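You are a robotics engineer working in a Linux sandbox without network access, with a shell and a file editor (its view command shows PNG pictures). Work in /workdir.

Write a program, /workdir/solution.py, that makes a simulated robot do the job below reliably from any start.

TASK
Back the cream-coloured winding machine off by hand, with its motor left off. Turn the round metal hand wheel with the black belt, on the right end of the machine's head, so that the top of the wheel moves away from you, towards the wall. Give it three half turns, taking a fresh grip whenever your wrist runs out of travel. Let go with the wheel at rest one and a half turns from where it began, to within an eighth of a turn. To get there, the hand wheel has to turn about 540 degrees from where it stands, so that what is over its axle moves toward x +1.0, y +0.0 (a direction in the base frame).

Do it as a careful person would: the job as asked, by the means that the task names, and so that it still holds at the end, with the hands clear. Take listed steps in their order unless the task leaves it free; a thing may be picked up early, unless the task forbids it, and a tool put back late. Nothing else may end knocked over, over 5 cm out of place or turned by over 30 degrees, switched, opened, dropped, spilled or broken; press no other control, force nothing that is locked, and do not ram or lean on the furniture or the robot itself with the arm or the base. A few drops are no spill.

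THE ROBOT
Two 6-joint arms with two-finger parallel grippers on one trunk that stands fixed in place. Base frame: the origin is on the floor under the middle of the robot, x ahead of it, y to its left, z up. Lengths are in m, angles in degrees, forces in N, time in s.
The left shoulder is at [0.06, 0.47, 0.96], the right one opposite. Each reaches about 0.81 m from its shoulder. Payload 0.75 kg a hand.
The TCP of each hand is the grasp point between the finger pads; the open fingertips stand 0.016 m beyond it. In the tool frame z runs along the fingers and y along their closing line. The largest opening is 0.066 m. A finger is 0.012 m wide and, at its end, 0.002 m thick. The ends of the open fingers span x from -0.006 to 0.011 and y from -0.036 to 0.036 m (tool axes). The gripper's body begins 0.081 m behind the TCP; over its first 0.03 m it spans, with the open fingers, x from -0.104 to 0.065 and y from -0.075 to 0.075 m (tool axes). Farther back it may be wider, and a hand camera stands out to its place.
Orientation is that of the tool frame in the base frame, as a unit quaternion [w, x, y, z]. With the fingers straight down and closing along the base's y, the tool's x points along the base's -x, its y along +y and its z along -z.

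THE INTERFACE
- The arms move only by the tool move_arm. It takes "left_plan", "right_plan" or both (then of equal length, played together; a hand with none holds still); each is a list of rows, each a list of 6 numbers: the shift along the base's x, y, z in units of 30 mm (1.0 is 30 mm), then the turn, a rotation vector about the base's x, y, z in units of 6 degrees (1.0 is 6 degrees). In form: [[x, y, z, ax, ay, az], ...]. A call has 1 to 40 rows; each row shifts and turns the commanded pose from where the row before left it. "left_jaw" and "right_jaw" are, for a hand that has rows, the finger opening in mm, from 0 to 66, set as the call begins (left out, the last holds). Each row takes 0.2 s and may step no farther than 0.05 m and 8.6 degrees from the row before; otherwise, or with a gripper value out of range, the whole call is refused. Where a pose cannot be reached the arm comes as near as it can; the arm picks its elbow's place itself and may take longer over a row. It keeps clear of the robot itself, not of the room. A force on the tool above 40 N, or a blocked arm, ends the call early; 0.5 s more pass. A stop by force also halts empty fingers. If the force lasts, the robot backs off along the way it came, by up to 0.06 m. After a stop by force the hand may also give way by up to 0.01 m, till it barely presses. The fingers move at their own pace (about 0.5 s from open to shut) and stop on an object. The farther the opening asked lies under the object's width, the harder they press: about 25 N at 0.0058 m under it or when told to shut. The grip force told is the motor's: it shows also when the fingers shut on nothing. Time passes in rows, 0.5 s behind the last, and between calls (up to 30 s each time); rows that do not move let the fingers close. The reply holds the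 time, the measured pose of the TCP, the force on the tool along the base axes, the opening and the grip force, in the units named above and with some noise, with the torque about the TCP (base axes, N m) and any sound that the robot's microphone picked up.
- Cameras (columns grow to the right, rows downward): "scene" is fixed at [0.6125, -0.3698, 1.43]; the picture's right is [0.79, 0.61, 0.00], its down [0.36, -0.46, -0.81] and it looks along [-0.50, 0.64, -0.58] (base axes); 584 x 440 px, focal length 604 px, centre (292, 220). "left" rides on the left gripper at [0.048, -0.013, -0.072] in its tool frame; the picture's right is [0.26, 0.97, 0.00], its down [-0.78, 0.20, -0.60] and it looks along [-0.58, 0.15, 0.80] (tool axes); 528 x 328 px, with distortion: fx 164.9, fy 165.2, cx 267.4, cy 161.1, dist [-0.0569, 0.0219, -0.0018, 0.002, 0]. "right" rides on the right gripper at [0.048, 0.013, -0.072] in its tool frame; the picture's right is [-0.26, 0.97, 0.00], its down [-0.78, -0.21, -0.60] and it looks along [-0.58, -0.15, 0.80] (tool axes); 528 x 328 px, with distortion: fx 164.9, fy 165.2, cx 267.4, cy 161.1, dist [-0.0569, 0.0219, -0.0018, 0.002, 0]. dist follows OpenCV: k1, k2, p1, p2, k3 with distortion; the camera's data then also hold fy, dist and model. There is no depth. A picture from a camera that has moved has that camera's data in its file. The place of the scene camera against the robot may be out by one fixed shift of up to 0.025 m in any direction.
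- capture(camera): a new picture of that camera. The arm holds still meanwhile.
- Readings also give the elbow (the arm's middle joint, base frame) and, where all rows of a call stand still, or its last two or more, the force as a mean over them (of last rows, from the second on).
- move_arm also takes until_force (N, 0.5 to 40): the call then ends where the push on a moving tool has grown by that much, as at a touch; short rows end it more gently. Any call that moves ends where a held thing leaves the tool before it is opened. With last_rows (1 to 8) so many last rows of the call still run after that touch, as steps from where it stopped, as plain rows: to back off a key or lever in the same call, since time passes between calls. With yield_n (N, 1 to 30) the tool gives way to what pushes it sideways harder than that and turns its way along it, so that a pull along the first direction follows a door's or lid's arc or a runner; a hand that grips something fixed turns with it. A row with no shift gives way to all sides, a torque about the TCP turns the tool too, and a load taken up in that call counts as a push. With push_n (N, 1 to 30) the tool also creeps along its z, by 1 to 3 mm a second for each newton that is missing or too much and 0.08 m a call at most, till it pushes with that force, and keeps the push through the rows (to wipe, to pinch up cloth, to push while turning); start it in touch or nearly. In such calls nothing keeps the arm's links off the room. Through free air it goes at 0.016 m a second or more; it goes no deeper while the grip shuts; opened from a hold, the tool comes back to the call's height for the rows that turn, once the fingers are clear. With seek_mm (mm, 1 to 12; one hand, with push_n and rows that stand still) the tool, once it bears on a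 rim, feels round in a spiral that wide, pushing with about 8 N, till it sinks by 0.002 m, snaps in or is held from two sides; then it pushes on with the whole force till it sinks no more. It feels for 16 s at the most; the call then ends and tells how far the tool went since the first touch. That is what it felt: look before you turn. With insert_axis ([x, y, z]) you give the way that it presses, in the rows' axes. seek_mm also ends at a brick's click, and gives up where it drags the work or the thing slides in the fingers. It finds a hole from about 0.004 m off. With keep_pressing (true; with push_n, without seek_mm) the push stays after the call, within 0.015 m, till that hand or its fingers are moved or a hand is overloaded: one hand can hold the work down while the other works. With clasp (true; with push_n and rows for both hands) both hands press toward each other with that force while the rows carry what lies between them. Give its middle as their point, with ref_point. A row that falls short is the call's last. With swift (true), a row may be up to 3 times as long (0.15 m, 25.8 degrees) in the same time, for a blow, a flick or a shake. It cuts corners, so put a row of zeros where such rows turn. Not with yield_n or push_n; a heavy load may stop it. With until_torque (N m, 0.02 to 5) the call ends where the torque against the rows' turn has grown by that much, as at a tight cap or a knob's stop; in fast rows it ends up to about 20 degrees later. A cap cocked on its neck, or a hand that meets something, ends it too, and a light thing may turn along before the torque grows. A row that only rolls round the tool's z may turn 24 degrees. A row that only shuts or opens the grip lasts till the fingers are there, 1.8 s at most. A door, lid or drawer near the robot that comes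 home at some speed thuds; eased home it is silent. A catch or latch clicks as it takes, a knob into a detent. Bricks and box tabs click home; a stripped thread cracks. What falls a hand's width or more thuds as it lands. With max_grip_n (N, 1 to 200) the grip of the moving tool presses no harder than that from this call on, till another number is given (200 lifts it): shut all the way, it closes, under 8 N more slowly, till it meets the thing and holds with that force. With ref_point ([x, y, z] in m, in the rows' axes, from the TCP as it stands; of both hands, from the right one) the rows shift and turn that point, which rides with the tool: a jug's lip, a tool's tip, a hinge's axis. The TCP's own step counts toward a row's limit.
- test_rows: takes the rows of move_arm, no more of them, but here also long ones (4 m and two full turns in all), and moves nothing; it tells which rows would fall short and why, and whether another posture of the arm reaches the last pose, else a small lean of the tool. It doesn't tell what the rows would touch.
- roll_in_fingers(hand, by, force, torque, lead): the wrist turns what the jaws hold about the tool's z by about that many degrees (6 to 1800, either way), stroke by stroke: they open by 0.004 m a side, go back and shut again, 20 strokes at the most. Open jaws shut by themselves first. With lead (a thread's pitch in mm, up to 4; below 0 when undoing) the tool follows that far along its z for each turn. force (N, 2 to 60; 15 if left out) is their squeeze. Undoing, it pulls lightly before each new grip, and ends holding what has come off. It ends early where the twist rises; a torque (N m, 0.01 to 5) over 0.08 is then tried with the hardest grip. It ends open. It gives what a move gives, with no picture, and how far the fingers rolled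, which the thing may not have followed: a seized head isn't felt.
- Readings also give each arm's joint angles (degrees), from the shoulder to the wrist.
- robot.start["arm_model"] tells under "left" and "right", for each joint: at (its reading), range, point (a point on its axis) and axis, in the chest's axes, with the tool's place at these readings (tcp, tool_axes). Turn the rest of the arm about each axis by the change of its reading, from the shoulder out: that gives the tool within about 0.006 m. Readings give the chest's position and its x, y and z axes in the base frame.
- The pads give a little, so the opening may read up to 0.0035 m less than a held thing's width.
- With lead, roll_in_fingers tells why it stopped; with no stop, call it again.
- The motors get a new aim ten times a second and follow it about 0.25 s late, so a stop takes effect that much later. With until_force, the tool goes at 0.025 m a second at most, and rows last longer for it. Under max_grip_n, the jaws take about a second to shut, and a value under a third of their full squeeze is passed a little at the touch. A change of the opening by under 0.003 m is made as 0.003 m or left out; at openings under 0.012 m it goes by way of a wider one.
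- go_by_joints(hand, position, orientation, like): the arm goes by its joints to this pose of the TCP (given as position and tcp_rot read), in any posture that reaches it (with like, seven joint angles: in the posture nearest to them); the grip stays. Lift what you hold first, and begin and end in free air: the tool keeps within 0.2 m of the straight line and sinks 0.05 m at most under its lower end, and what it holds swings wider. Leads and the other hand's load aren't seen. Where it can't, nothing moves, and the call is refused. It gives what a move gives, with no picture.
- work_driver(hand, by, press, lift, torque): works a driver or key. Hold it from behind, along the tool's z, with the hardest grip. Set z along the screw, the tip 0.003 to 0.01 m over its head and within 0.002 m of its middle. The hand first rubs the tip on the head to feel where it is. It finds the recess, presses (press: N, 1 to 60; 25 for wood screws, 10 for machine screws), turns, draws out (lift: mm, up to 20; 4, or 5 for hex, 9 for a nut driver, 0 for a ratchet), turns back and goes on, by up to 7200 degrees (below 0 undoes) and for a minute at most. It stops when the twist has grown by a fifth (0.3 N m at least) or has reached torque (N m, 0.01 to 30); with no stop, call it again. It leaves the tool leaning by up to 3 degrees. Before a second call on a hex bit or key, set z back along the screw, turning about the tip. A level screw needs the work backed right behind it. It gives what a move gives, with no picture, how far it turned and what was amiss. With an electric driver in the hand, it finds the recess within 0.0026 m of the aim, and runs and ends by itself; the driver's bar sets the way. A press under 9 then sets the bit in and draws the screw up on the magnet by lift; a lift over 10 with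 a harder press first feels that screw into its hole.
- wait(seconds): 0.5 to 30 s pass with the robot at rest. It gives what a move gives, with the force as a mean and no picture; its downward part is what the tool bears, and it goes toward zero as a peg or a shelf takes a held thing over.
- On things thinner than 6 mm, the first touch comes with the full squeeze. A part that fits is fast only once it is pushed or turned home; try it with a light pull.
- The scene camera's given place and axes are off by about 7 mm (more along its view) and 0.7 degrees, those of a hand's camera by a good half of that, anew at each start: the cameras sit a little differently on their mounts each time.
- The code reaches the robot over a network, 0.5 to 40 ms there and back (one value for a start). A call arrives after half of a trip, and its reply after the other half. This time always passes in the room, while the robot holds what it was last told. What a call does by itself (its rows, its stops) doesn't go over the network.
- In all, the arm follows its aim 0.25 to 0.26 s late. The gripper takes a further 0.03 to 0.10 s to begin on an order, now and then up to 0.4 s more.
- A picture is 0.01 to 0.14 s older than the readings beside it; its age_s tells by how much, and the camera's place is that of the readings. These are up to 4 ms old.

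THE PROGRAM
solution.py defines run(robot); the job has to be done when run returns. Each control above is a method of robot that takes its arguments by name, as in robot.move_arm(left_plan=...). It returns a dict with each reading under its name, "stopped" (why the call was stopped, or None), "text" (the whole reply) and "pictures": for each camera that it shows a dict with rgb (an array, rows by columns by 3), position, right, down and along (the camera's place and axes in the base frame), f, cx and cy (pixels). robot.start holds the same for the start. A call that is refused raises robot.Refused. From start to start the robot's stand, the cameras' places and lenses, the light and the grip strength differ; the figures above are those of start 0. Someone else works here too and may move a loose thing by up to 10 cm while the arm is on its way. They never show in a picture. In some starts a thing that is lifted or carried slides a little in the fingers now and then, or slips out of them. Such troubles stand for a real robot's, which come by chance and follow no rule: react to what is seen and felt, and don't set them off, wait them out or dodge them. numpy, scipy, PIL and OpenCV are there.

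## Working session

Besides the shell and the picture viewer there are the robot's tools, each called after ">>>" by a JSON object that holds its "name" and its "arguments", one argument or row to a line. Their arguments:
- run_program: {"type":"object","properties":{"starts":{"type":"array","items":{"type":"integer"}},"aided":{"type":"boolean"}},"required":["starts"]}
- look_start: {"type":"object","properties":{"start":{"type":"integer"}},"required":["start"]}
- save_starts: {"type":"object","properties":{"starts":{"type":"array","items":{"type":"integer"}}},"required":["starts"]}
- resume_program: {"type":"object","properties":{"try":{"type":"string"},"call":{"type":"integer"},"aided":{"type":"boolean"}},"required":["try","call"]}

Start 0 reads:
t: 0.0
left_position: [0.3093, 0.173, 1.1244]
left_tcp_rot: [-0.004, 0.0, 1.0, 0.003]
left_contact_force: [-0.3, 0.8, 0.1]
left_ft_torque: [0.01, 0.03, 0.01]
left_width: 0.0659
left_finger_force: 0.0
left_joint angles: [49.9, 7.7, 0.0, 67.9, 0.1, 105.1, 49.9]
left_elbow: [0.124, 0.394, 1.2491]
right_position: [0.2854, -0.0529, 1.1237]
right_tcp_rot: [-0.003, 0.0, 1.0, -0.006]
right_contact_force: [-1.4, -1.6, -2.6]
right_ft_torque: [0.06, -0.02, 0.0]
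right_width: 0.0659
right_finger_force: 0.0
right_joint angles: [61.6, 33.2, 0.0, 27.9, 0.0, 119.7, 61.5]
right_elbow: [0.162, -0.2818, 1.178]
chest position: [0.0001, -0.0, 0.9601]
chest axes: [[1.0, -0.0002, 0.0], [0.0002, 1.0, 0.0], [0.0, 0.0, 1.0]]
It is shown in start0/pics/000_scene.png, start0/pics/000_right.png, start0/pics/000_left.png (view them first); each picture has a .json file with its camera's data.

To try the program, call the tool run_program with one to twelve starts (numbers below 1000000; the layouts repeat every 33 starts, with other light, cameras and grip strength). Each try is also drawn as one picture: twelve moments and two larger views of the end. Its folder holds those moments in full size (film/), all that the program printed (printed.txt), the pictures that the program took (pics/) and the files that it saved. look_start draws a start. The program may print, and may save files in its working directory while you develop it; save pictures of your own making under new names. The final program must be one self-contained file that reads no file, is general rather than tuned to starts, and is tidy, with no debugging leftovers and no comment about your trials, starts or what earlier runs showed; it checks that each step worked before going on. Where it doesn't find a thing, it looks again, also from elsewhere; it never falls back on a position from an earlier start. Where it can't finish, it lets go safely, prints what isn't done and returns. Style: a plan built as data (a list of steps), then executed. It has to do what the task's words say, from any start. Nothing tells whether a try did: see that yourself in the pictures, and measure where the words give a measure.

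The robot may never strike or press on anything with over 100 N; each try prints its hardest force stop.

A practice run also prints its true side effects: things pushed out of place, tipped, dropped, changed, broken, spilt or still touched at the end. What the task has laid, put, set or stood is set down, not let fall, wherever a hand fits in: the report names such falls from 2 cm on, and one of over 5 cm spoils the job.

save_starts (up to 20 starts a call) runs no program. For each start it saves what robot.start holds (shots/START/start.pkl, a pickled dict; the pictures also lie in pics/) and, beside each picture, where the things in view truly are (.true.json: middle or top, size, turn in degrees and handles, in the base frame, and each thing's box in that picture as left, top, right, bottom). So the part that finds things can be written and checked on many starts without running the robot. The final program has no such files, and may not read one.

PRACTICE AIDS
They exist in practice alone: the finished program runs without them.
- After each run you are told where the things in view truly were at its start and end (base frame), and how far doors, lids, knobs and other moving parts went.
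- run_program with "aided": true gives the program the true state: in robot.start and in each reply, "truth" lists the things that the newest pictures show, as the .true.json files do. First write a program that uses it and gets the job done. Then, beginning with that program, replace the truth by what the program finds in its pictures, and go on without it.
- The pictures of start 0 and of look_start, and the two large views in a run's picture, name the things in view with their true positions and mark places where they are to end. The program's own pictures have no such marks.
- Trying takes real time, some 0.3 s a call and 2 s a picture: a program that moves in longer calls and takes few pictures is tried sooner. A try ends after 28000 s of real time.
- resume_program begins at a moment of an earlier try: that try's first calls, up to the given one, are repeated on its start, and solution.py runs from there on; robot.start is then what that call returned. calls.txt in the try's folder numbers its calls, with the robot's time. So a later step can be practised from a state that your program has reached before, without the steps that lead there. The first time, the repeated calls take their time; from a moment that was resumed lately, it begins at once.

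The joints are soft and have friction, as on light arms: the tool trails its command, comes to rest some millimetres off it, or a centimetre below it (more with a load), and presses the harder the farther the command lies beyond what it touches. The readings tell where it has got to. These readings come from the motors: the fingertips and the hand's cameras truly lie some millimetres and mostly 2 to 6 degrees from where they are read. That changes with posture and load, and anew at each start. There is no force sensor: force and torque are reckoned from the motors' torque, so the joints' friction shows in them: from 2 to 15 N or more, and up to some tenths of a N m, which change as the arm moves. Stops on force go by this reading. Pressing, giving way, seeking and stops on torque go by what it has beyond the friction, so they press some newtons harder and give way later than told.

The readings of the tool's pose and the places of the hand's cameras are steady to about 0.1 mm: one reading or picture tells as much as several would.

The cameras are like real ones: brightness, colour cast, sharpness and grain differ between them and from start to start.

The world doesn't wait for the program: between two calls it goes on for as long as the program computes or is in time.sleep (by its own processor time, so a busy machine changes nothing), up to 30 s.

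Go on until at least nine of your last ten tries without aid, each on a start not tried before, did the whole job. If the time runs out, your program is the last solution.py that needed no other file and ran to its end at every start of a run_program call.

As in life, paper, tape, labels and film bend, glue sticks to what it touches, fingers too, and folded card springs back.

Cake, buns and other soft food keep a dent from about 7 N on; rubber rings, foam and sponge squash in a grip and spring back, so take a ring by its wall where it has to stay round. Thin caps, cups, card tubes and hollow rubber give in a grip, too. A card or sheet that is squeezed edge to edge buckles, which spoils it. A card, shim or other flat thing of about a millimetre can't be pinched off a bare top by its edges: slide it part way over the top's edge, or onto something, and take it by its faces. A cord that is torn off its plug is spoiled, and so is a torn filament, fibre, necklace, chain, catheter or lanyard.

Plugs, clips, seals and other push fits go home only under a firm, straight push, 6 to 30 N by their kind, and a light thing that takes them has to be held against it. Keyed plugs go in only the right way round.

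```bash
cd /workdir; ls -la . start0 start0/pics; cat start0/pics/*.json; nproc; python3 -c "import cv2, scipy, numpy; print(cv2.__version__, scipy.__version__, numpy.__version__)"
```

```text
.:
total 16
drwxr-xr-x  4 agent agent 4096 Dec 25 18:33 .
drwxr-xr-x 22 root  root  4096 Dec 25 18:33 ..
drwxr-xr-x  2 agent agent 4096 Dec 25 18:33 pics
drwxr-xr-x  3 agent agent 4096 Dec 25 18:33 start0

start0:
total 12
drwxr-xr-x 3 agent agent 4096 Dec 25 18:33 .
drwxr-xr-x 4 agent agent 4096 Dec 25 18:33 ..
drwxr-xr-x 2 agent agent 4096 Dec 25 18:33 pics

start0/pics:
total 896
drwxr-xr-x 2 agent agent   4096 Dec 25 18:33 .
drwxr-xr-x 3 agent agent   4096 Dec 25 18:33 ..
-rw-r--r-- 1 agent agent    273 Jan  1  1970 000_left.json
-rw-r--r-- 1 agent agent 265556 Jan  1  1970 000_left.png
-rw-r--r-- 1 agent agent    279 Jan  1  1970 000_right.json
-rw-r--r-- 1 agent agent 253676 Jan  1  1970 000_right.png
-rw-r--r-- 1 agent agent    195 Jan  1  1970 000_scene.json
-rw-r--r-- 1 agent agent 375697 Jan  1  1970 000_scene.png
{"position": [0.2614, 0.16, 1.1976], "right": [-0.2557, 0.9667, 0.0083], "down": [0.7805, 0.2014, 0.5919], "along": [0.5705, 0.1579, -0.806], "f": 164.9, "cx": 267.4, "cy": 161.1, "fy": 165.2, "dist": [-0.0569, 0.0219, -0.0018, 0.002, 0], "model": "radial", "age_s": 0.088}{"position": [0.2373, -0.0388, 1.1963], "right": [0.2547, 0.9669, -0.0141], "down": [0.7799, -0.1968, 0.5942], "along": [0.5718, -0.1623, -0.8042], "f": 164.9, "cx": 267.4, "cy": 161.1, "fy": 165.2, "dist": [-0.0569, 0.0219, -0.0018, 0.002, 0], "model": "radial", "age_s": 0.088}{"position": [0.6125, -0.3698, 1.43], "right": [0.7887, 0.6148, 0.0], "down": [0.357, -0.4579, -0.8142], "along": [-0.5005, 0.6421, -0.5807], "f": 604.4, "cx": 292.0, "cy": 220.0, "age_s": 0.074}2
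4.12.0 1.16.1 2.3.5
```

View /workdir/start0/pics/000_scene.png

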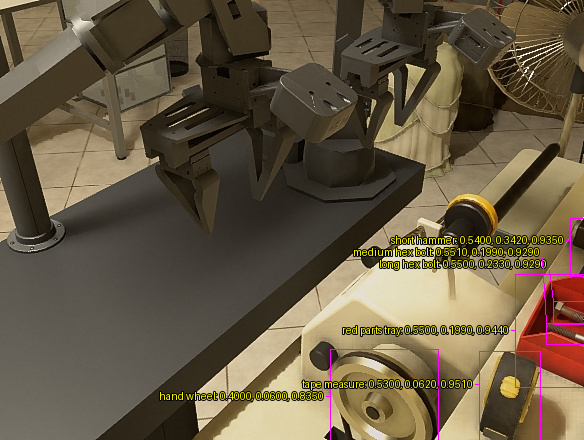

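View /workdir/start0/pics/000_right.png

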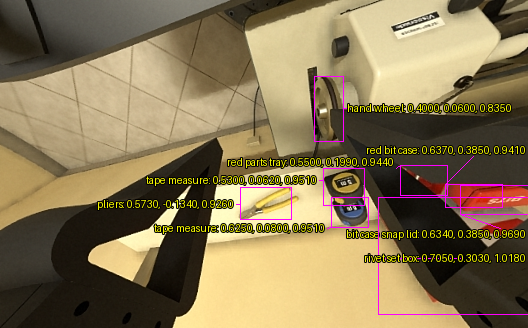

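View /workdir/start0/pics/000_left.png

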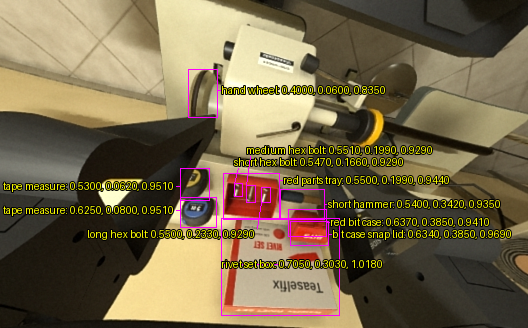

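>>> {"name": "save_starts", "arguments": {
  "starts": [0,1,2,3,4,5,6,7,8,9,10,11,12,13,14,15,16,17,18,19]
}}

```text
shots/0: start.pkl, pics/000_scene.true.json, pics/000_right.true.json, pics/000_left.true.json
shots/1: start.pkl, pics/000_scene.true.json, pics/000_right.true.json, pics/000_left.true.json
shots/2: start.pkl, pics/000_scene.true.json, pics/000_right.true.json, pics/000_left.true.json
shots/3: start.pkl, pics/000_scene.true.json, pics/000_right.true.json, pics/000_left.true.json
shots/4: start.pkl, pics/000_scene.true.json, pics/000_right.true.json, pics/000_left.true.json
shots/5: start.pkl, pics/000_scene.true.json, pics/000_right.true.json, pics/000_left.true.json
shots/6: start.pkl, pics/000_scene.true.json, pics/000_right.true.json, pics/000_left.true.json
shots/7: start.pkl, pics/000_scene.true.json, pics/000_right.true.json, pics/000_left.true.json
shots/8: start.pkl, pics/000_scene.true.json, pics/000_right.true.json, pics/000_left.true.json
shots/9: start.pkl, pics/000_scene.true.json, pics/000_right.true.json, pics/000_left.true.json
shots/10: start.pkl, pics/000_scene.true.json, pics/000_right.true.json, pics/000_left.true.json
shots/11: start.pkl, pics/000_scene.true.json, pics/000_right.true.json, pics/000_left.true.json
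shots/12: start.pkl, pics/000_scene.true.json, pics/000_right.true.json, pics/000_left.true.json
shots/13: start.pkl, pics/000_scene.true.json, pics/000_right.true.json, pics/000_left.true.json
shots/14: start.pkl, pics/000_scene.true.json, pics/000_right.true.json, pics/000_left.true.json
shots/15: start.pkl, pics/000_scene.true.json, pics/000_right.true.json, pics/000_left.true.json
shots/16: start.pkl, pics/000_scene.true.json, pics/000_right.true.json, pics/000_left.true.json
shots/17: start.pkl, pics/000_scene.true.json, pics/000_right.true.json, pics/000_left.true.json
shots/18: start.pkl, pics/000_scene.true.json, pics/000_right.true.json, pics/000_left.true.json
shots/19: start.pkl, pics/000_scene.true.json, pics/000_right.true.json, pics/000_left.true.json
```

>>> {"name": "save_starts", "arguments": {
  "starts": [20,21,22,23,24,25,26,27,28,29,30,31,32]
}}

```text
shots/20: start.pkl, pics/000_scene.true.json, pics/000_right.true.json, pics/000_left.true.json
shots/21: start.pkl, pics/000_scene.true.json, pics/000_right.true.json, pics/000_left.true.json
shots/22: start.pkl, pics/000_scene.true.json, pics/000_right.true.json, pics/000_left.true.json
shots/23: start.pkl, pics/000_scene.true.json, pics/000_right.true.json, pics/000_left.true.json
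shots/24: start.pkl, pics/000_scene.true.json, pics/000_right.true.json, pics/000_left.true.json
shots/25: start.pkl, pics/000_scene.true.json, pics/000_right.true.json, pics/000_left.true.json
shots/26: start.pkl, pics/000_scene.true.json, pics/000_right.true.json, pics/000_left.true.json
shots/27: start.pkl, pics/000_scene.true.json, pics/000_right.true.json, pics/000_left.true.json
shots/28: start.pkl, pics/000_scene.true.json, pics/000_right.true.json, pics/000_left.true.json
shots/29: start.pkl, pics/000_scene.true.json, pics/000_right.true.json, pics/000_left.true.json
shots/30: start.pkl, pics/000_scene.true.json, pics/000_right.true.json, pics/000_left.true.json
shots/31: start.pkl, pics/000_scene.true.json, pics/000_right.true.json, pics/000_left.true.json
shots/32: start.pkl, pics/000_scene.true.json, pics/000_right.true.json, pics/000_left.true.json
```

```bash
cd /workdir; ls shots/0 shots/0/pics; cat shots/0/pics/000_scene.true.json; echo; python3 -c "
import pickle
s=pickle.load(open('shots/0/start.pkl','rb'))
for k,v in s.items():
    if k=='pictures':
        for c,p in v.items(): print(c,{a:(b if a!='rgb' else b.shape) for a,b in p.items()})
    else: print(k,':',v)
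"
```

```text
shots/0:
pics
start.pkl

shots/0/pics:
000_left.json
000_left.png
000_left.true.json
000_right.json
000_right.png
000_right.true.json
000_scene.json
000_scene.png
000_scene.true.json
{"time_s": 0.0, "things": [{"name": "hand wheel", "centre": [0.4, 0.06, 0.835], "handles": [[0.4, 0.06, 0.899]], "moves": "turns", "axis": [0.0, -1.0, 0.0], "pivot": [0.4, 0.06, 0.835], "now": 0.0, "shut_open": [0.0, 360.0], "box": [330, 349, 438, 440]}, {"name": "short hex bolt", "centre": [0.547, 0.166, 0.929], "size": [0.019, 0.019, 0.047], "yaw": 87.0, "tilt": 96, "foot_top_z": [0.918, 0.941]}, {"name": "tape measure", "centre": [0.53, 0.062, 0.951], "size": [0.072, 0.032, 0.067], "yaw": -82.0, "tilt": 1, "foot_top_z": [0.918, 0.985], "box": [479, 351, 540, 440]}, {"name": "long hex bolt", "centre": [0.55, 0.233, 0.929], "size": [0.019, 0.019, 0.055], "yaw": 93.0, "tilt": 95, "foot_top_z": [0.918, 0.941], "box": [553, 301, 584, 324]}, {"name": "red parts tray", "centre": [0.55, 0.199, 0.944], "size": [0.115, 0.085, 0.052], "yaw": -87.0, "tilt": 0, "foot_top_z": [0.918, 0.97], "box": [515, 274, 584, 387]}, {"name": "medium hex bolt", "centre": [0.551, 0.199, 0.929], "size": [0.019, 0.019, 0.051], "yaw": -90.0, "tilt": 96, "foot_top_z": [0.918, 0.941], "box": [546, 323, 584, 344]}, {"name": "pliers", "centre": [0.573, -0.134, 0.926], "size": [0.173, 0.04, 0.016], "yaw": -70.0, "tilt": 1, "foot_top_z": [0.916, 0.935], "handles": [[0.566, -0.093, 0.925]]}, {"name": "short hammer", "centre": [0.54, 0.342, 0.935], "size": [0.154, 0.096, 0.034], "yaw": -90.0, "tilt": 0, "foot_top_z": [0.918, 0.952], "box": [570, 218, 584, 276]}, {"name": "tape measure", "centre": [0.625, 0.08, 0.951], "size": [0.072, 0.032, 0.067], "yaw": -80.0, "tilt": 1, "foot_top_z": [0.918, 0.985]}, {"name":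 "bit case snap lid", "centre": [0.634, 0.385, 0.969], "handles": [[0.597, 0.385, 0.958]], "moves": "turns", "axis": [0.0, 1.0, 0.0], "pivot": [0.672, 0.385, 0.963], "now": -0.0, "shut_open": [0.0, 100.0]}, {"name": "rivet set box", "centre": [0.705, 0.303, 1.018], "size": [0.25, 0.05, 0.2], "yaw": -90.0, "tilt": 0, "foot_top_z": [0.918, 1.118]}, {"name": "red bit case", "centre": [0.637, 0.385, 0.941], "size": [0.11, 0.075, 0.046], "yaw": -90.0, "tilt": 0, "foot_top_z": [0.918, 0.964]}]}
stopped : None
text : t: 0.0
left_position: [0.3093, 0.173, 1.1244]
left_tcp_rot: [-0.004, 0.0, 1.0, 0.003]
left_contact_force: [-0.3, 0.8, 0.1]
left_ft_torque: [0.01, 0.03, 0.01]
left_width: 0.0659
left_finger_force: 0.0
left_joint angles: [49.9, 7.7, 0.0, 67.9, 0.1, 105.1, 49.9]
left_elbow: [0.124, 0.394, 1.2491]
right_position: [0.2854, -0.0529, 1.1237]
right_tcp_rot: [-0.003, 0.0, 1.0, -0.006]
right_contact_force: [-1.4, -1.6, -2.6]
right_ft_torque: [0.06, -0.02, 0.0]
right_width: 0.0659
right_finger_force: 0.0
right_joint angles: [61.6, 33.2, 0.0, 27.9, 0.0, 119.7, 61.5]
right_elbow: [0.162, -0.2818, 1.178]
chest position: [0.0001, -0.0, 0.9601]
chest axes: [[1.0, -0.0002, 0.0], [0.0002, 1.0, 0.0], [0.0, 0.0, 1.0]]
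t : 0.0
left_position : [0.3093, 0.173, 1.1244]
left_tcp_rot : [-0.004, 0.0, 1.0, 0.003]
left_contact_force : [-0.3, 0.8, 0.1]
left_ft_torque : [0.01, 0.03, 0.01]
left_width : 0.0659
left_finger_force : 0.0
left_joint angles : [49.9, 7.7, 0.0, 67.9, 0.1, 105.1, 49.9]
left_elbow : [0.124, 0.394, 1.2491]
right_position : [0.2854, -0.0529, 1.1237]
right_tcp_rot : [-0.003, 0.0, 1.0, -0.006]
right_contact_force : [-1.4, -1.6, -2.6]
right_ft_torque : [0.06, -0.02, 0.0]
right_width : 0.0659
right_finger_force : 0.0
right_joint angles : [61.6, 33.2, 0.0, 27.9, 0.0, 119.7, 61.5]
right_elbow : [0.162, -0.2818, 1.178]
chest position : [0.0001, -0.0, 0.9601]
chest axes : [[1.0, -0.0002, 0.0], [0.0002, 1.0, 0.0], [0.0, 0.0, 1.0]]
scene {'position': array([ 0.6125, -0.3698,  1.43  ]), 'right': array([0.7887, 0.6148, 0.    ]), 'down': array([ 0.357 , -0.4579, -0.8142]), 'along': array([-0.5005,  0.6421, -0.5807]), 'f': 604.4, 'cx': 292.0, 'cy': 220.0, 'age_s': 0.074, 'rgb': (440, 584, 3)}
right {'position': array([ 0.2373, -0.0388,  1.1963]), 'right': array([ 0.2547,  0.9669, -0.0141]), 'down': array([ 0.7799, -0.1968,  0.5942]), 'along': array([ 0.5718, -0.1623, -0.8042]), 'f': 164.9, 'cx': 267.4, 'cy': 161.1, 'fy': 165.2, 'dist': array([-0.0569,  0.0219, -0.0018,  0.002 ,  0.    ]), 'model': 'radial', 'age_s': 0.088, 'rgb': (328, 528, 3)}
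left {'position': array([0.2614, 0.16  , 1.1976]), 'right': array([-0.2557,  0.9667,  0.0083]), 'down': array([0.7805, 0.2014, 0.5919]), 'along': array([ 0.5705,  0.1579, -0.806 ]), 'f': 164.9, 'cx': 267.4, 'cy': 161.1, 'fy': 165.2, 'dist': array([-0.0569,  0.0219, -0.0018,  0.002 ,  0.    ]), 'model': 'radial', 'age_s': 0.088, 'rgb': (328, 528, 3)}
arm_model : {'left': {'at': [49.95, 7.69, 0.0, 67.85, 0.09, 105.08, 49.88], 'range': [[-175.0, 175.0], [-104.0, 70.0], [0.0, 0.0], [2.0, 178.0], [-175.0, 175.0], [-105.0, 126.0], [-175.0, 175.0]], 'point': [[0.06, 0.47, -0.048], [0.06, 0.47, 0.0], [0.06, 0.47, 0.0], [0.1238, 0.3941, 0.2893], [0.2484, 0.2458, 0.3392], [0.3108, 0.1717, 0.3642], [0.3099, 0.1725, 0.2595]], 'axis': [[0.0, 0.0, -1.0], [0.7654, 0.6435, 0.0], [0.0, 0.0, 0.0], [0.7654, 0.6435, 0.0], [-0.6231, 0.7412, -0.2496], [0.7657, 0.6432, -0.0014], [0.0082, -0.0075, 0.9999]], 'slides': [False, False, False, False, False, False, False], 'tcp': [0.3092, 0.1732, 0.1645], 'tool_axes': [[-1.0, 0.0006, 0.0074], [0.0007, 1.0, 0.0075], [-0.0074, 0.0075, -0.9999]]}, 'right': {'at': [61.6, 33.23, 0.0, 27.87, 0.03, 119.68, 61.52], 'range': [[-175.0, 175.0], [-104.0, 70.0], [0.0, 0.0], [2.0, 178.0], [-175.0, 175.0], [-105.0, 126.0], [-175.0, 175.0]], 'point': [[0.06, -0.47, -0.0481], [0.06, -0.47, 0.0], [0.06, -0.47, 0.0], [0.1619, -0.2816, 0.2183], [0.2452, -0.1275, 0.315], [0.2868, -0.0505, 0.3633], [0.2861, -0.0518, 0.2586]], 'axis': [[0.0, 0.0, 1.0], [-0.8797, 0.4756, 0.0], [0.0, 0.0, 0.0], [-0.8797, 0.4756, 0.0], [0.4164, 0.7701, 0.4833], [-0.8798, 0.4754, 0.0004], [-0.0068, -0.0117, -0.9999]], 'slides': [False, False, False, False, False, False, False], 'tcp': [0.2855, -0.0529, 0.1636], 'tool_axes': [[-1.0, -0.0008, 0.006], [-0.0009, 0.9999, -0.0117], [-0.006, -0.0117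, -0.9999]]}}
```

```bash
cd /workdir; cat > survey.py <<'E'
import pickle, json, numpy as np, cv2
np.set_printoptions(precision=3, suppress=True, linewidth=200)
for i in range(33):
    s=pickle.load(open(f'shots/{i}/start.pkl','rb'))
    w=None
    names={}
    for c in ['scene','right','left']:
        t=json.load(open(f'shots/{i}/pics/000_{c}.true.json'))
        for th in t['things']:
            names[th['name']]=th
            if th['name']=='hand wheel': w=th
    print(i, w and (w['centre'], w['axis'], w['handles'], w['now']), 'L',s['left_position'],'R',s['right_position'], s['pictures']['scene']['position'], s['pictures']['scene']['f'], s['chest position'])
for c,sz in [('scene',(389,293)),('right',(396,246)),('left',(396,246))]:
  for k in range(3):
    ims=[]
    for i in range(k*12,k*12+12):
        if i<33:
            s=pickle.load(open(f'shots/{i}/start.pkl','rb'))
            im=cv2.resize(s['pictures'][c]['rgb'][:,:,::-1],sz,interpolation=cv2.INTER_AREA)
            cv2.putText(im,str(i),(5,25),0,0.8,(0,255,0),2)
        else: im=np.zeros((sz[1],sz[0],3),np.uint8)
        ims.append(im)
    cv2.imwrite(f'pics/sheet_{c}_{k}.png',np.vstack([np.hstack(ims[r*4:r*4+4]) for r in range(3)]))
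E
python3 survey.py
```

```text
0 ([0.4, 0.06, 0.835], [0.0, -1.0, 0.0], [[0.4, 0.06, 0.899]], 0.0) L [0.3093, 0.173, 1.1244] R [0.2854, -0.0529, 1.1237] [ 0.613 -0.37   1.43 ] 604.4 [0.0001, -0.0, 0.9601]
1 ([0.4, 0.01, 0.835], [0.0, -1.0, 0.0], [[0.4, 0.01, 0.899]], 0.0) L [0.2627, 0.123, 1.1473] R [0.2692, -0.1082, 1.1238] [ 0.468 -0.516  1.419] 604.4 [0.0001, -0.0001, 0.96]
2 ([0.45, 0.01, 0.835], [0.0, -1.0, 0.0], [[0.45, 0.01, 0.899]], 0.0) L [0.2598, 0.129, 1.1243] R [0.2681, -0.1114, 1.1246] [ 0.615 -0.359  1.527] 604.4 [-0.0, -0.0001, 0.96]
3 ([0.45, -0.04, 0.835], [0.0, -1.0, 0.0], [[0.45, -0.04, 0.899]], 0.0) L [0.2702, 0.1057, 1.1234] R [0.3062, -0.1782, 1.1242] [ 0.086 -0.865  1.589] 604.4 [0.0001, -0.0002, 0.9599]
4 ([0.4, 0.06, 0.835], [0.0, -1.0, 0.0], [[0.4, 0.06, 0.899]], 0.0) L [0.2585, 0.1324, 1.1247] R [0.2814, -0.0725, 1.1238] [ 0.588 -0.455  1.381] 604.4 [0.0001, -0.0001, 0.9599]
5 ([0.4, 0.01, 0.835], [0.0, -1.0, 0.0], [[0.4, 0.01, 0.899]], 0.0) L [0.2615, 0.1257, 1.1242] R [0.2597, -0.1294, 1.1245] [ 0.55  -0.353  1.551] 604.4 [0.0001, -0.0, 0.9599]
6 ([0.45, 0.01, 0.835], [0.0, -1.0, 0.0], [[0.45, 0.01, 0.899]], 0.0) L [0.2724, 0.101, 1.1234] R [0.2779, -0.0846, 1.1234] [ 0.182 -0.744  1.724] 604.4 [-0.0001, 0.0, 0.9601]
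7 ([0.45, -0.04, 0.835], [0.0, -1.0, 0.0], [[0.45, -0.04, 0.899]], 0.0) L [0.2676, 0.1127, 1.1236] R [0.2609, -0.1271, 1.1248] [ 0.658 -0.428  1.451] 602.6 [0.0, 0.0, 0.9598]
8 ([0.4, 0.06, 0.835], [0.0, -1.0, 0.0], [[0.4, 0.06, 0.899]], 0.0) L [0.3003, 0.1888, 1.1252] R [0.2802, -0.0748, 1.1237] [ 0.35  -0.728  1.69 ] 604.4 [0.0, -0.0, 0.96]
9 ([0.4, 0.01, 0.835], [0.0, -1.0, 0.0], [[0.4, 0.01, 0.899]], 0.0) L [0.2639, 0.12, 1.1244] R [0.2628, -0.1221, 1.1242] [ 0.237 -0.523  1.469] 604.4 [0.0001, 0.0001, 0.96]
10 ([0.45, 0.01, 0.835], [0.0, -1.0, 0.0], [[0.45, 0.01, 0.899]], 0.0) L [0.3104, 0.1713, 1.1569] R [0.2657, -0.1166, 1.124] [ 0.118 -0.439  1.489] 604.4 [-0.0, 0.0, 0.96]
11 ([0.45, -0.04, 0.835], [0.0, -1.0, 0.0], [[0.45, -0.04, 0.899]], 0.0) L [0.2785, 0.083, 1.1235] R [0.2651, -0.117, 1.1245] [ 0.287 -0.593  1.396] 604.4 [-0.0, 0.0002, 0.96]
12 ([0.4, 0.06, 0.835], [0.0, -1.0, 0.0], [[0.4, 0.06, 0.899]], 0.0) L [0.2974, 0.1931, 1.1248] R [0.2852, -0.054, 1.1233] [ 0.574 -0.38   1.442] 604.4 [-0.0002, -0.0, 0.9597]
13 ([0.4, 0.01, 0.835], [0.0, -1.0, 0.0], [[0.4, 0.01, 0.899]], 0.0) L [0.255, 0.139, 1.1591] R [0.2677, -0.1121, 1.1243] [ 0.18  -0.821  1.624] 604.4 [-0.0001, -0.0, 0.9599]
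14 ([0.45, 0.01, 0.835], [0.0, -1.0, 0.0], [[0.45, 0.01, 0.899]], 0.0) L [0.3076, 0.1763, 1.1248] R [0.276, -0.0895, 1.1238] [ 0.332 -0.805  1.616] 604.4 [-0.0001, -0.0001, 0.96]
15 ([0.45, -0.04, 0.835], [0.0, -1.0, 0.0], [[0.45, -0.04, 0.899]], 0.0) L [0.2671, 0.1132, 1.1242] R [0.3001, -0.1883, 1.1249] [ 0.17  -0.551  1.451] 604.4 [0.0, 0.0, 0.96]
16 ([0.4, 0.06, 0.835], [0.0, -1.0, 0.0], [[0.4, 0.06, 0.899]], 0.0) L [0.307, 0.1768, 1.1245] R [0.2862, -0.0485, 1.1235] [ 0.358 -0.399  1.522] 604.4 [-0.0, 0.0, 0.96]
17 ([0.4, 0.01, 0.835], [0.0, -1.0, 0.0], [[0.4, 0.01, 0.899]], 0.0) L [0.3083, 0.175, 1.1551] R [0.2594, -0.1299, 1.1239] [ 0.559 -0.365  1.516] 604.4 [0.0, 0.0002, 0.96]
18 ([0.45, 0.01, 0.835], [0.0, -1.0, 0.0], [[0.45, 0.01, 0.899]], 0.0) L [0.2641, 0.1203, 1.1242] R [0.2699, -0.1069, 1.124] [ 0.641 -0.52   1.86 ] 604.4 [0.0001, 0.0001, 0.9602]
19 ([0.45, -0.04, 0.835], [0.0, -1.0, 0.0], [[0.45, -0.04, 0.899]], 0.0) L [0.2761, 0.0903, 1.1237] R [0.3051, -0.1793, 1.1255] [-0.036 -0.442  1.447] 604.4 [0.0002, -0.0001, 0.96]
20 ([0.4, 0.06, 0.835], [0.0, -1.0, 0.0], [[0.4, 0.06, 0.899]], 0.0) L [0.3024, 0.1857, 1.1591] R [0.2783, -0.0828, 1.1233] [ 0.568 -0.4    1.446] 604.4 [0.0, 0.0001, 0.9598]
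21 ([0.4, 0.01, 0.835], [0.0, -1.0, 0.0], [[0.4, 0.01, 0.899]], 0.0) L [0.31, 0.172, 1.1252] R [0.2595, -0.1297, 1.1516] [ 0.187 -0.444  1.521] 604.4 [0.0001, -0.0001, 0.96]
22 ([0.45, 0.01, 0.835], [0.0, -1.0, 0.0], [[0.45, 0.01, 0.899]], 0.0) L [0.2682, 0.1107, 1.1239] R [0.2756, -0.0908, 1.1237] [ 0.66  -0.451  1.401] 604.4 [-0.0001, 0.0001, 0.96]
23 ([0.45, -0.04, 0.835], [0.0, -1.0, 0.0], [[0.45, -0.04, 0.899]], 0.0) L [0.2808, 0.0738, 1.1236] R [0.2662, -0.1158, 1.124] [ 0.127 -0.504  1.473] 604.4 [0.0001, -0.0001, 0.96]
24 ([0.4, 0.06, 0.835], [0.0, -1.0, 0.0], [[0.4, 0.06, 0.899]], 0.0) L [0.2915, 0.2019, 1.1252] R [0.2823, -0.0675, 1.1239] [ 0.203 -0.455  1.465] 604.4 [-0.0001, -0.0001, 0.96]
25 ([0.4, 0.01, 0.835], [0.0, -1.0, 0.0], [[0.4, 0.01, 0.899]], 0.0) L [0.3091, 0.1739, 1.1249] R [0.2686, -0.1102, 1.124] [ 0.085 -0.728  1.701] 604.4 [0.0001, 0.0, 0.9599]
26 ([0.45, 0.01, 0.835], [0.0, -1.0, 0.0], [[0.45, 0.01, 0.899]], 0.0) L [0.2677, 0.1119, 1.124] R [0.2748, -0.0933, 1.124] [ 0.276 -0.451  1.532] 604.4 [0.0002, 0.0, 0.9601]
27 ([0.45, -0.04, 0.835], [0.0, -1.0, 0.0], [[0.45, -0.04, 0.899]], 0.0) L [0.2763, 0.0891, 1.1245] R [0.3135, -0.1643, 1.1245] [ 0.542 -0.543  1.427] 604.4 [-0.0, 0.0, 0.9601]
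28 ([0.45, 0.01, 0.835], [0.0, -1.0, 0.0], [[0.45, 0.01, 0.899]], 0.0) L [0.2688, 0.1097, 1.1508] R [0.2682, -0.1118, 1.1539] [ 0.631 -0.398  1.492] 604.4 [0.0001, 0.0, 0.9601]
29 ([0.45, -0.04, 0.835], [0.0, -1.0, 0.0], [[0.45, -0.04, 0.899]], 0.0) L [0.2711, 0.1046, 1.1245] R [0.3061, -0.1785, 1.1247] [ 0.62  -0.45   1.485] 604.4 [-0.0001, 0.0001, 0.96]
30 ([0.45, 0.01, 0.835], [0.0, -1.0, 0.0], [[0.45, 0.01, 0.899]], 0.0) L [0.3096, 0.1736, 1.1509] R [0.2753, -0.092, 1.1239] [ 0.545 -0.437  1.461] 604.4 [-0.0001, 0.0, 0.9601]
31 ([0.45, -0.04, 0.835], [0.0, -1.0, 0.0], [[0.45, -0.04, 0.899]], 0.0) L [0.2686, 0.1103, 1.1246] R [0.304, -0.1821, 1.1251] [ 0.564 -0.531  1.429] 604.4 [0.0, 0.0, 0.96]
32 ([0.45, -0.04, 0.835], [0.0, -1.0, 0.0], [[0.45, -0.04, 0.899]], 0.0) L [0.2691, 0.1093, 1.1251] R [0.3028, -0.1834, 1.1247] [ 0.326 -0.58   1.435] 604.4 [-0.0002, -0.0, 0.9599]
```

View /workdir/pics/sheet_scene_0.png

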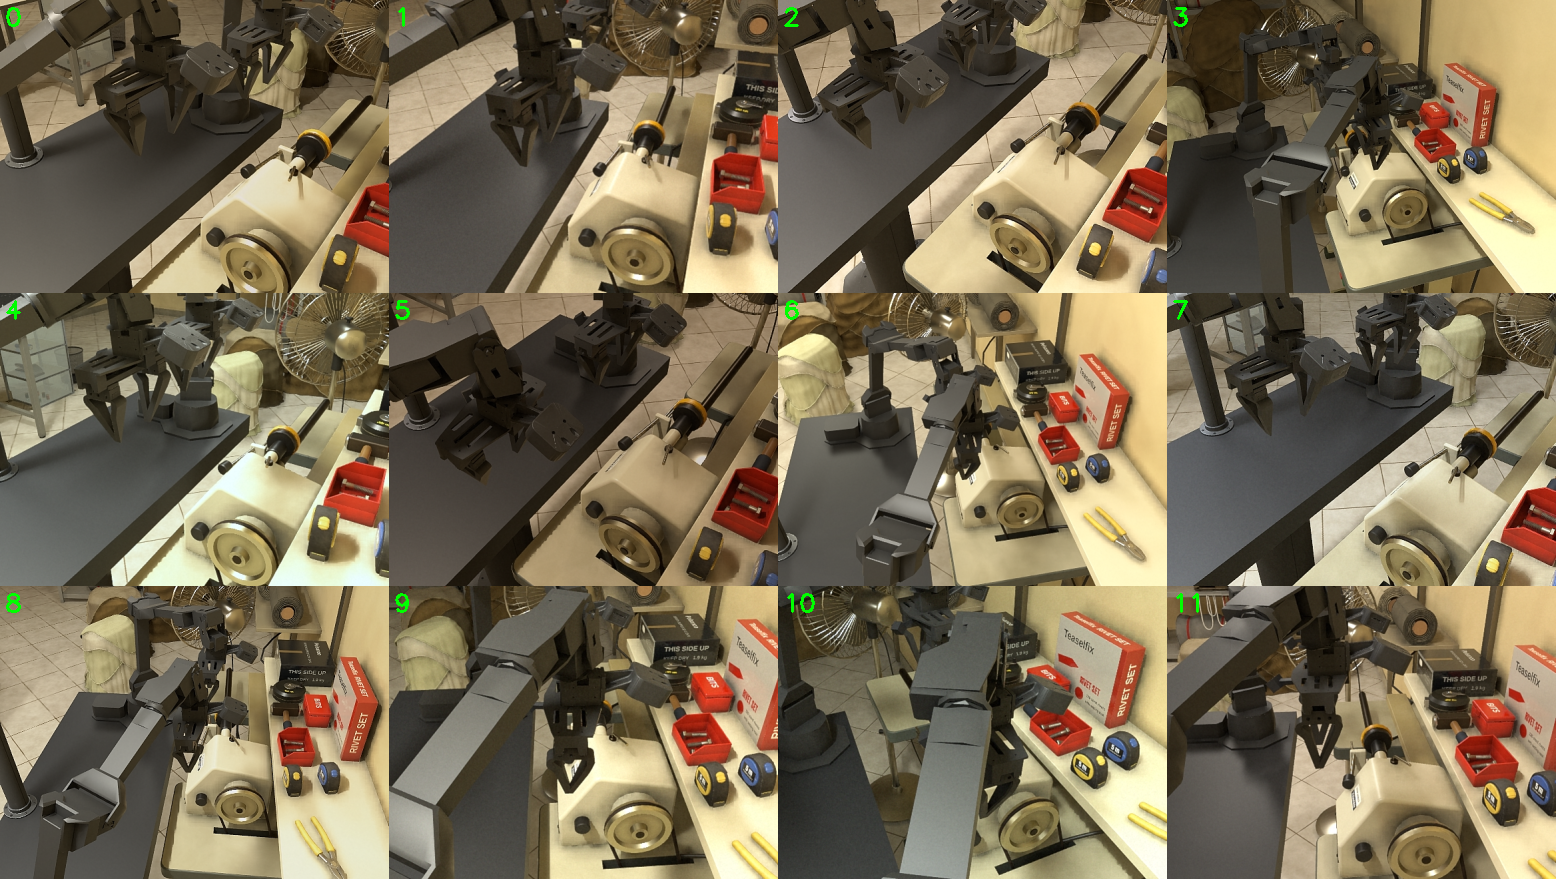

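View /workdir/pics/sheet_scene_1.png

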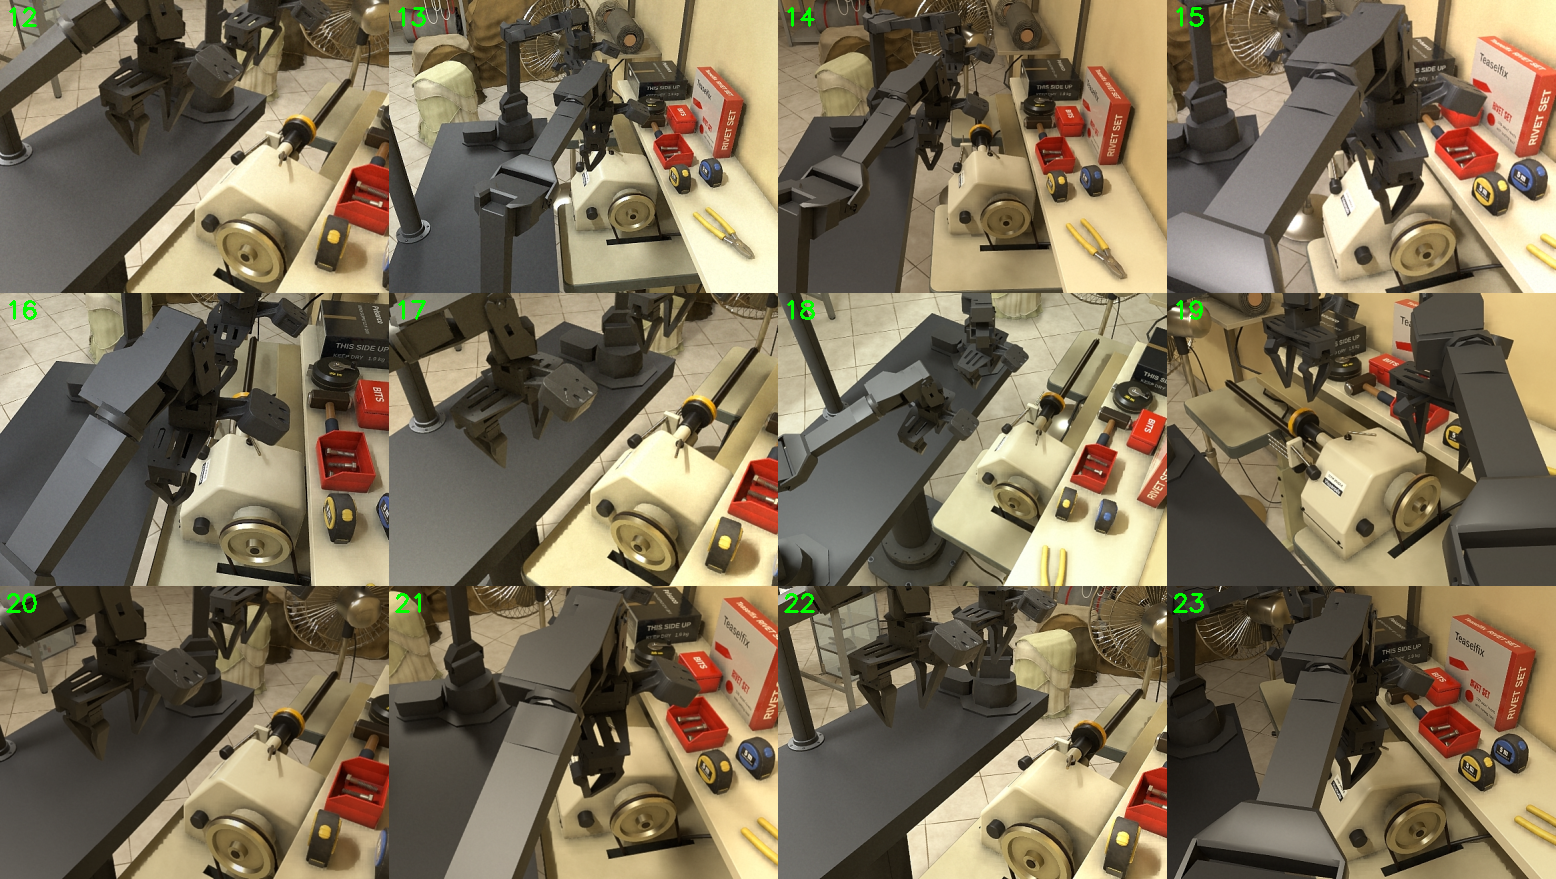

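View /workdir/pics/sheet_right_0.png

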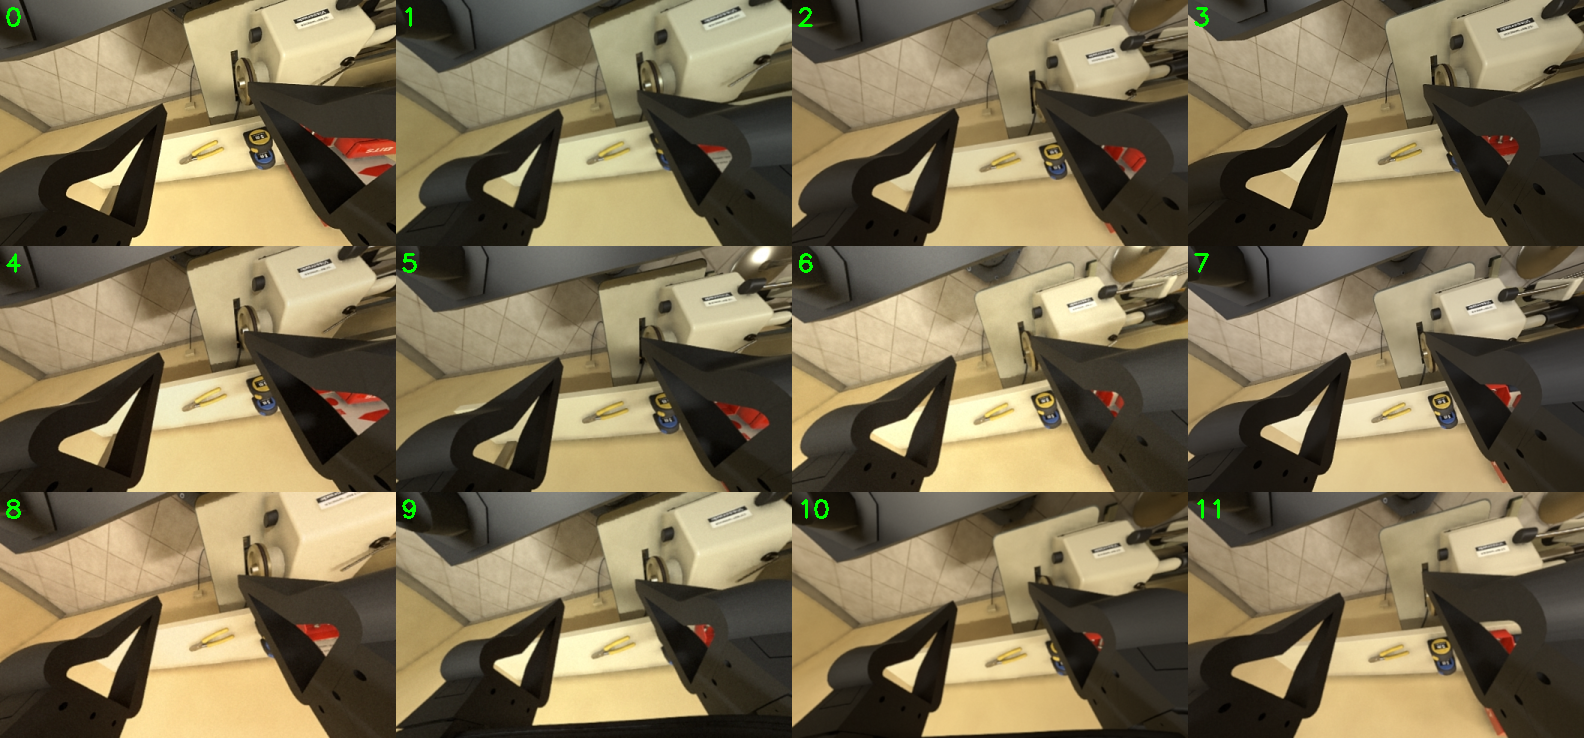

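```bash
cd /workdir; cat > zoom.py <<'E'
import pickle, json, numpy as np, cv2
ims=[]
for i in [1,4,9,11,15,16,19,21,23,26,27,32]:
    s=pickle.load(open(f'shots/{i}/start.pkl','rb'))
    t=json.load(open(f'shots/{i}/pics/000_scene.true.json'))
    b=[th for th in t['things'] if th['name']=='hand wheel'][0]['box']
    cx,cy=(b[0]+b[2])//2,(b[1]+b[3])//2
    im=cv2.copyMakeBorder(s['pictures']['scene']['rgb'][:,:,::-1],100,100,100,100,0)
    c=im[cy+100-80:cy+100+80,cx+100-80:cx+100+80]
    c=cv2.resize(c,(400,400),interpolation=cv2.INTER_CUBIC)
    cv2.putText(c,str(i),(5,25),0,0.8,(0,255,0),2)
    ims.append(c)
cv2.imwrite('pics/zoom.png',np.vstack([np.hstack(ims[r*4:r*4+4]) for r in range(3)]))
E
python3 zoom.py
```

```text
(no output)
```

View /workdir/pics/zoom.png

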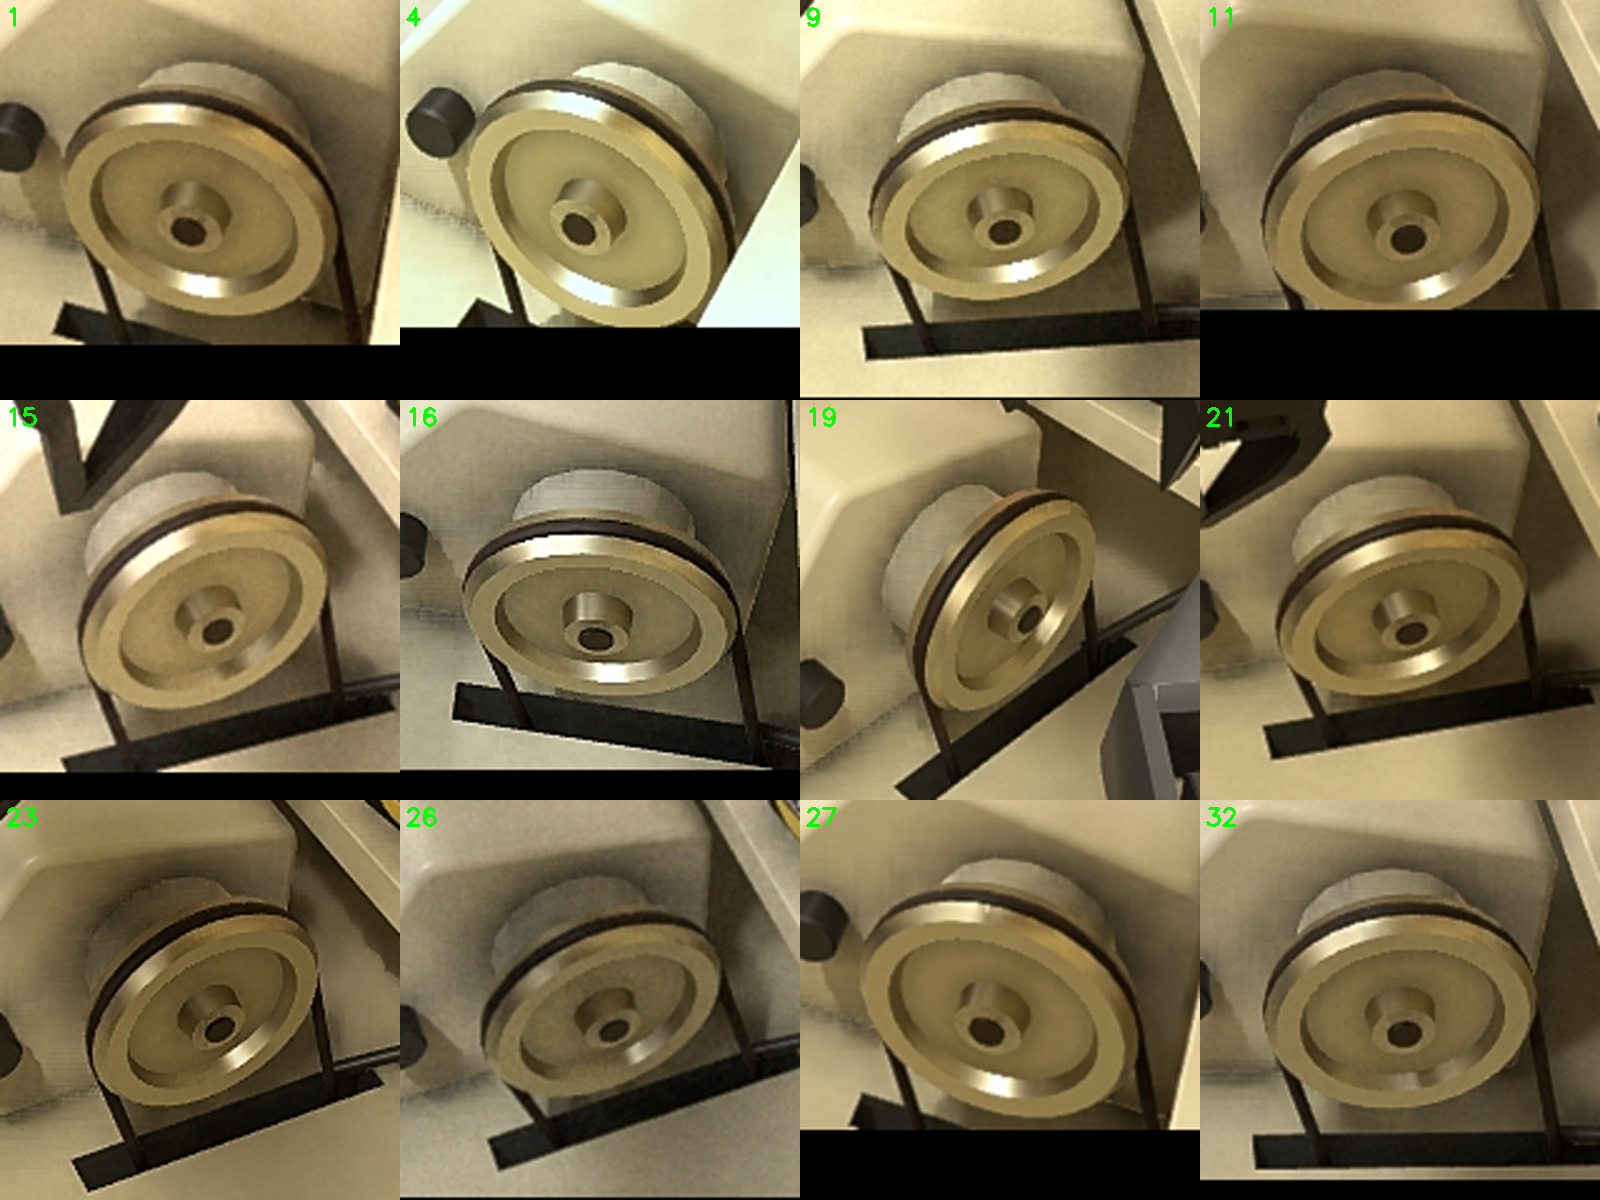

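```bash
cd /workdir; cat > big.py <<'E'
import pickle, json, numpy as np, cv2, sys
for i in [14,18,3,6]:
    s=pickle.load(open(f'shots/{i}/start.pkl','rb'))
    im=cv2.resize(s['pictures']['scene']['rgb'][:,:,::-1],None,fx=2,fy=2,interpolation=cv2.INTER_CUBIC)
    cv2.imwrite(f'pics/big{i}.png',im)
for i in range(33):
    names={}
    for c in ['scene','right','left']:
        t=json.load(open(f'shots/{i}/pics/000_{c}.true.json'))
        for th in t['things']:
            names[th['name']]=th
    w=np.array(names['hand wheel']['centre'])
    print(i,{k:(np.array(v['centre'])-w).round(3).tolist() for k,v in names.items() if k in('pliers','red parts tray')}, len(names))
print(names.keys())
E
python3 big.py
```

```text
0 {'red parts tray': [0.15, 0.139, 0.109], 'pliers': [0.173, -0.194, 0.091]} 11
1 {'pliers': [0.173, -0.193, 0.091], 'red parts tray': [0.15, 0.139, 0.109]} 8
2 {'red parts tray': [0.15, 0.139, 0.109], 'pliers': [0.173, -0.194, 0.091]} 8
3 {'pliers': [0.173, -0.193, 0.091], 'red parts tray': [0.15, 0.139, 0.109]} 8
4 {'pliers': [0.173, -0.193, 0.091], 'red parts tray': [0.15, 0.139, 0.109]} 8
5 {'red parts tray': [0.15, 0.139, 0.109], 'pliers': [0.173, -0.194, 0.091]} 8
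6 {'red parts tray': [0.15, 0.139, 0.109], 'pliers': [0.173, -0.193, 0.091]} 8
7 {'red parts tray': [0.15, 0.139, 0.109], 'pliers': [0.173, -0.194, 0.091]} 8
8 {'red parts tray': [0.15, 0.139, 0.109], 'pliers': [0.173, -0.194, 0.091]} 12
9 {'red parts tray': [0.15, 0.139, 0.109], 'pliers': [0.173, -0.193, 0.091]} 8
10 {'red parts tray': [0.15, 0.139, 0.109], 'pliers': [0.173, -0.194, 0.091]} 8
11 {'red parts tray': [0.15, 0.139, 0.109], 'pliers': [0.173, -0.194, 0.091]} 8
12 {'red parts tray': [0.15, 0.139, 0.109], 'pliers': [0.173, -0.194, 0.091]} 12
13 {'pliers': [0.173, -0.194, 0.091], 'red parts tray': [0.15, 0.139, 0.109]} 8
14 {'red parts tray': [0.15, 0.139, 0.109], 'pliers': [0.173, -0.193, 0.091]} 10
15 {'pliers': [0.173, -0.193, 0.091], 'red parts tray': [0.15, 0.139, 0.109]} 8
16 {'red parts tray': [0.15, 0.139, 0.109], 'pliers': [0.173, -0.193, 0.091]} 11
17 {'red parts tray': [0.15, 0.139, 0.109], 'pliers': [0.173, -0.194, 0.091]} 12
18 {'red parts tray': [0.15, 0.139, 0.109], 'pliers': [0.173, -0.194, 0.091]} 8
19 {'pliers': [0.173, -0.194, 0.091], 'red parts tray': [0.15, 0.139, 0.109]} 8
20 {'red parts tray': [0.15, 0.139, 0.109], 'pliers': [0.173, -0.193, 0.091]} 11
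21 {'red parts tray': [0.15, 0.139, 0.109], 'pliers': [0.173, -0.193, 0.091]} 12
22 {'red parts tray': [0.15, 0.139, 0.109], 'pliers': [0.173, -0.194, 0.091]} 8
23 {'red parts tray': [0.15, 0.139, 0.109], 'pliers': [0.173, -0.194, 0.091]} 8
24 {'red parts tray': [0.15, 0.139, 0.109], 'pliers': [0.173, -0.193, 0.091]} 11
25 {'red parts tray': [0.15, 0.139, 0.109], 'pliers': [0.173, -0.194, 0.091]} 12
26 {'red parts tray': [0.15, 0.139, 0.109], 'pliers': [0.173, -0.193, 0.091]} 8
27 {'pliers': [0.173, -0.194, 0.091], 'red parts tray': [0.15, 0.139, 0.109]} 8
28 {'red parts tray': [0.15, 0.139, 0.109], 'pliers': [0.173, -0.194, 0.091]} 8
29 {'pliers': [0.173, -0.193, 0.091], 'red parts tray': [0.15, 0.139, 0.109]} 8
30 {'red parts tray': [0.15, 0.139, 0.109], 'pliers': [0.173, -0.194, 0.091]} 9
31 {'pliers': [0.173, -0.194, 0.091], 'red parts tray': [0.15, 0.139, 0.109]} 8
32 {'pliers': [0.173, -0.193, 0.091], 'red parts tray': [0.15, 0.139, 0.109]} 8
dict_keys(['hand wheel', 'tape measure', 'pliers', 'short hex bolt', 'long hex bolt', 'red parts tray', 'medium hex bolt', 'short hammer'])
```

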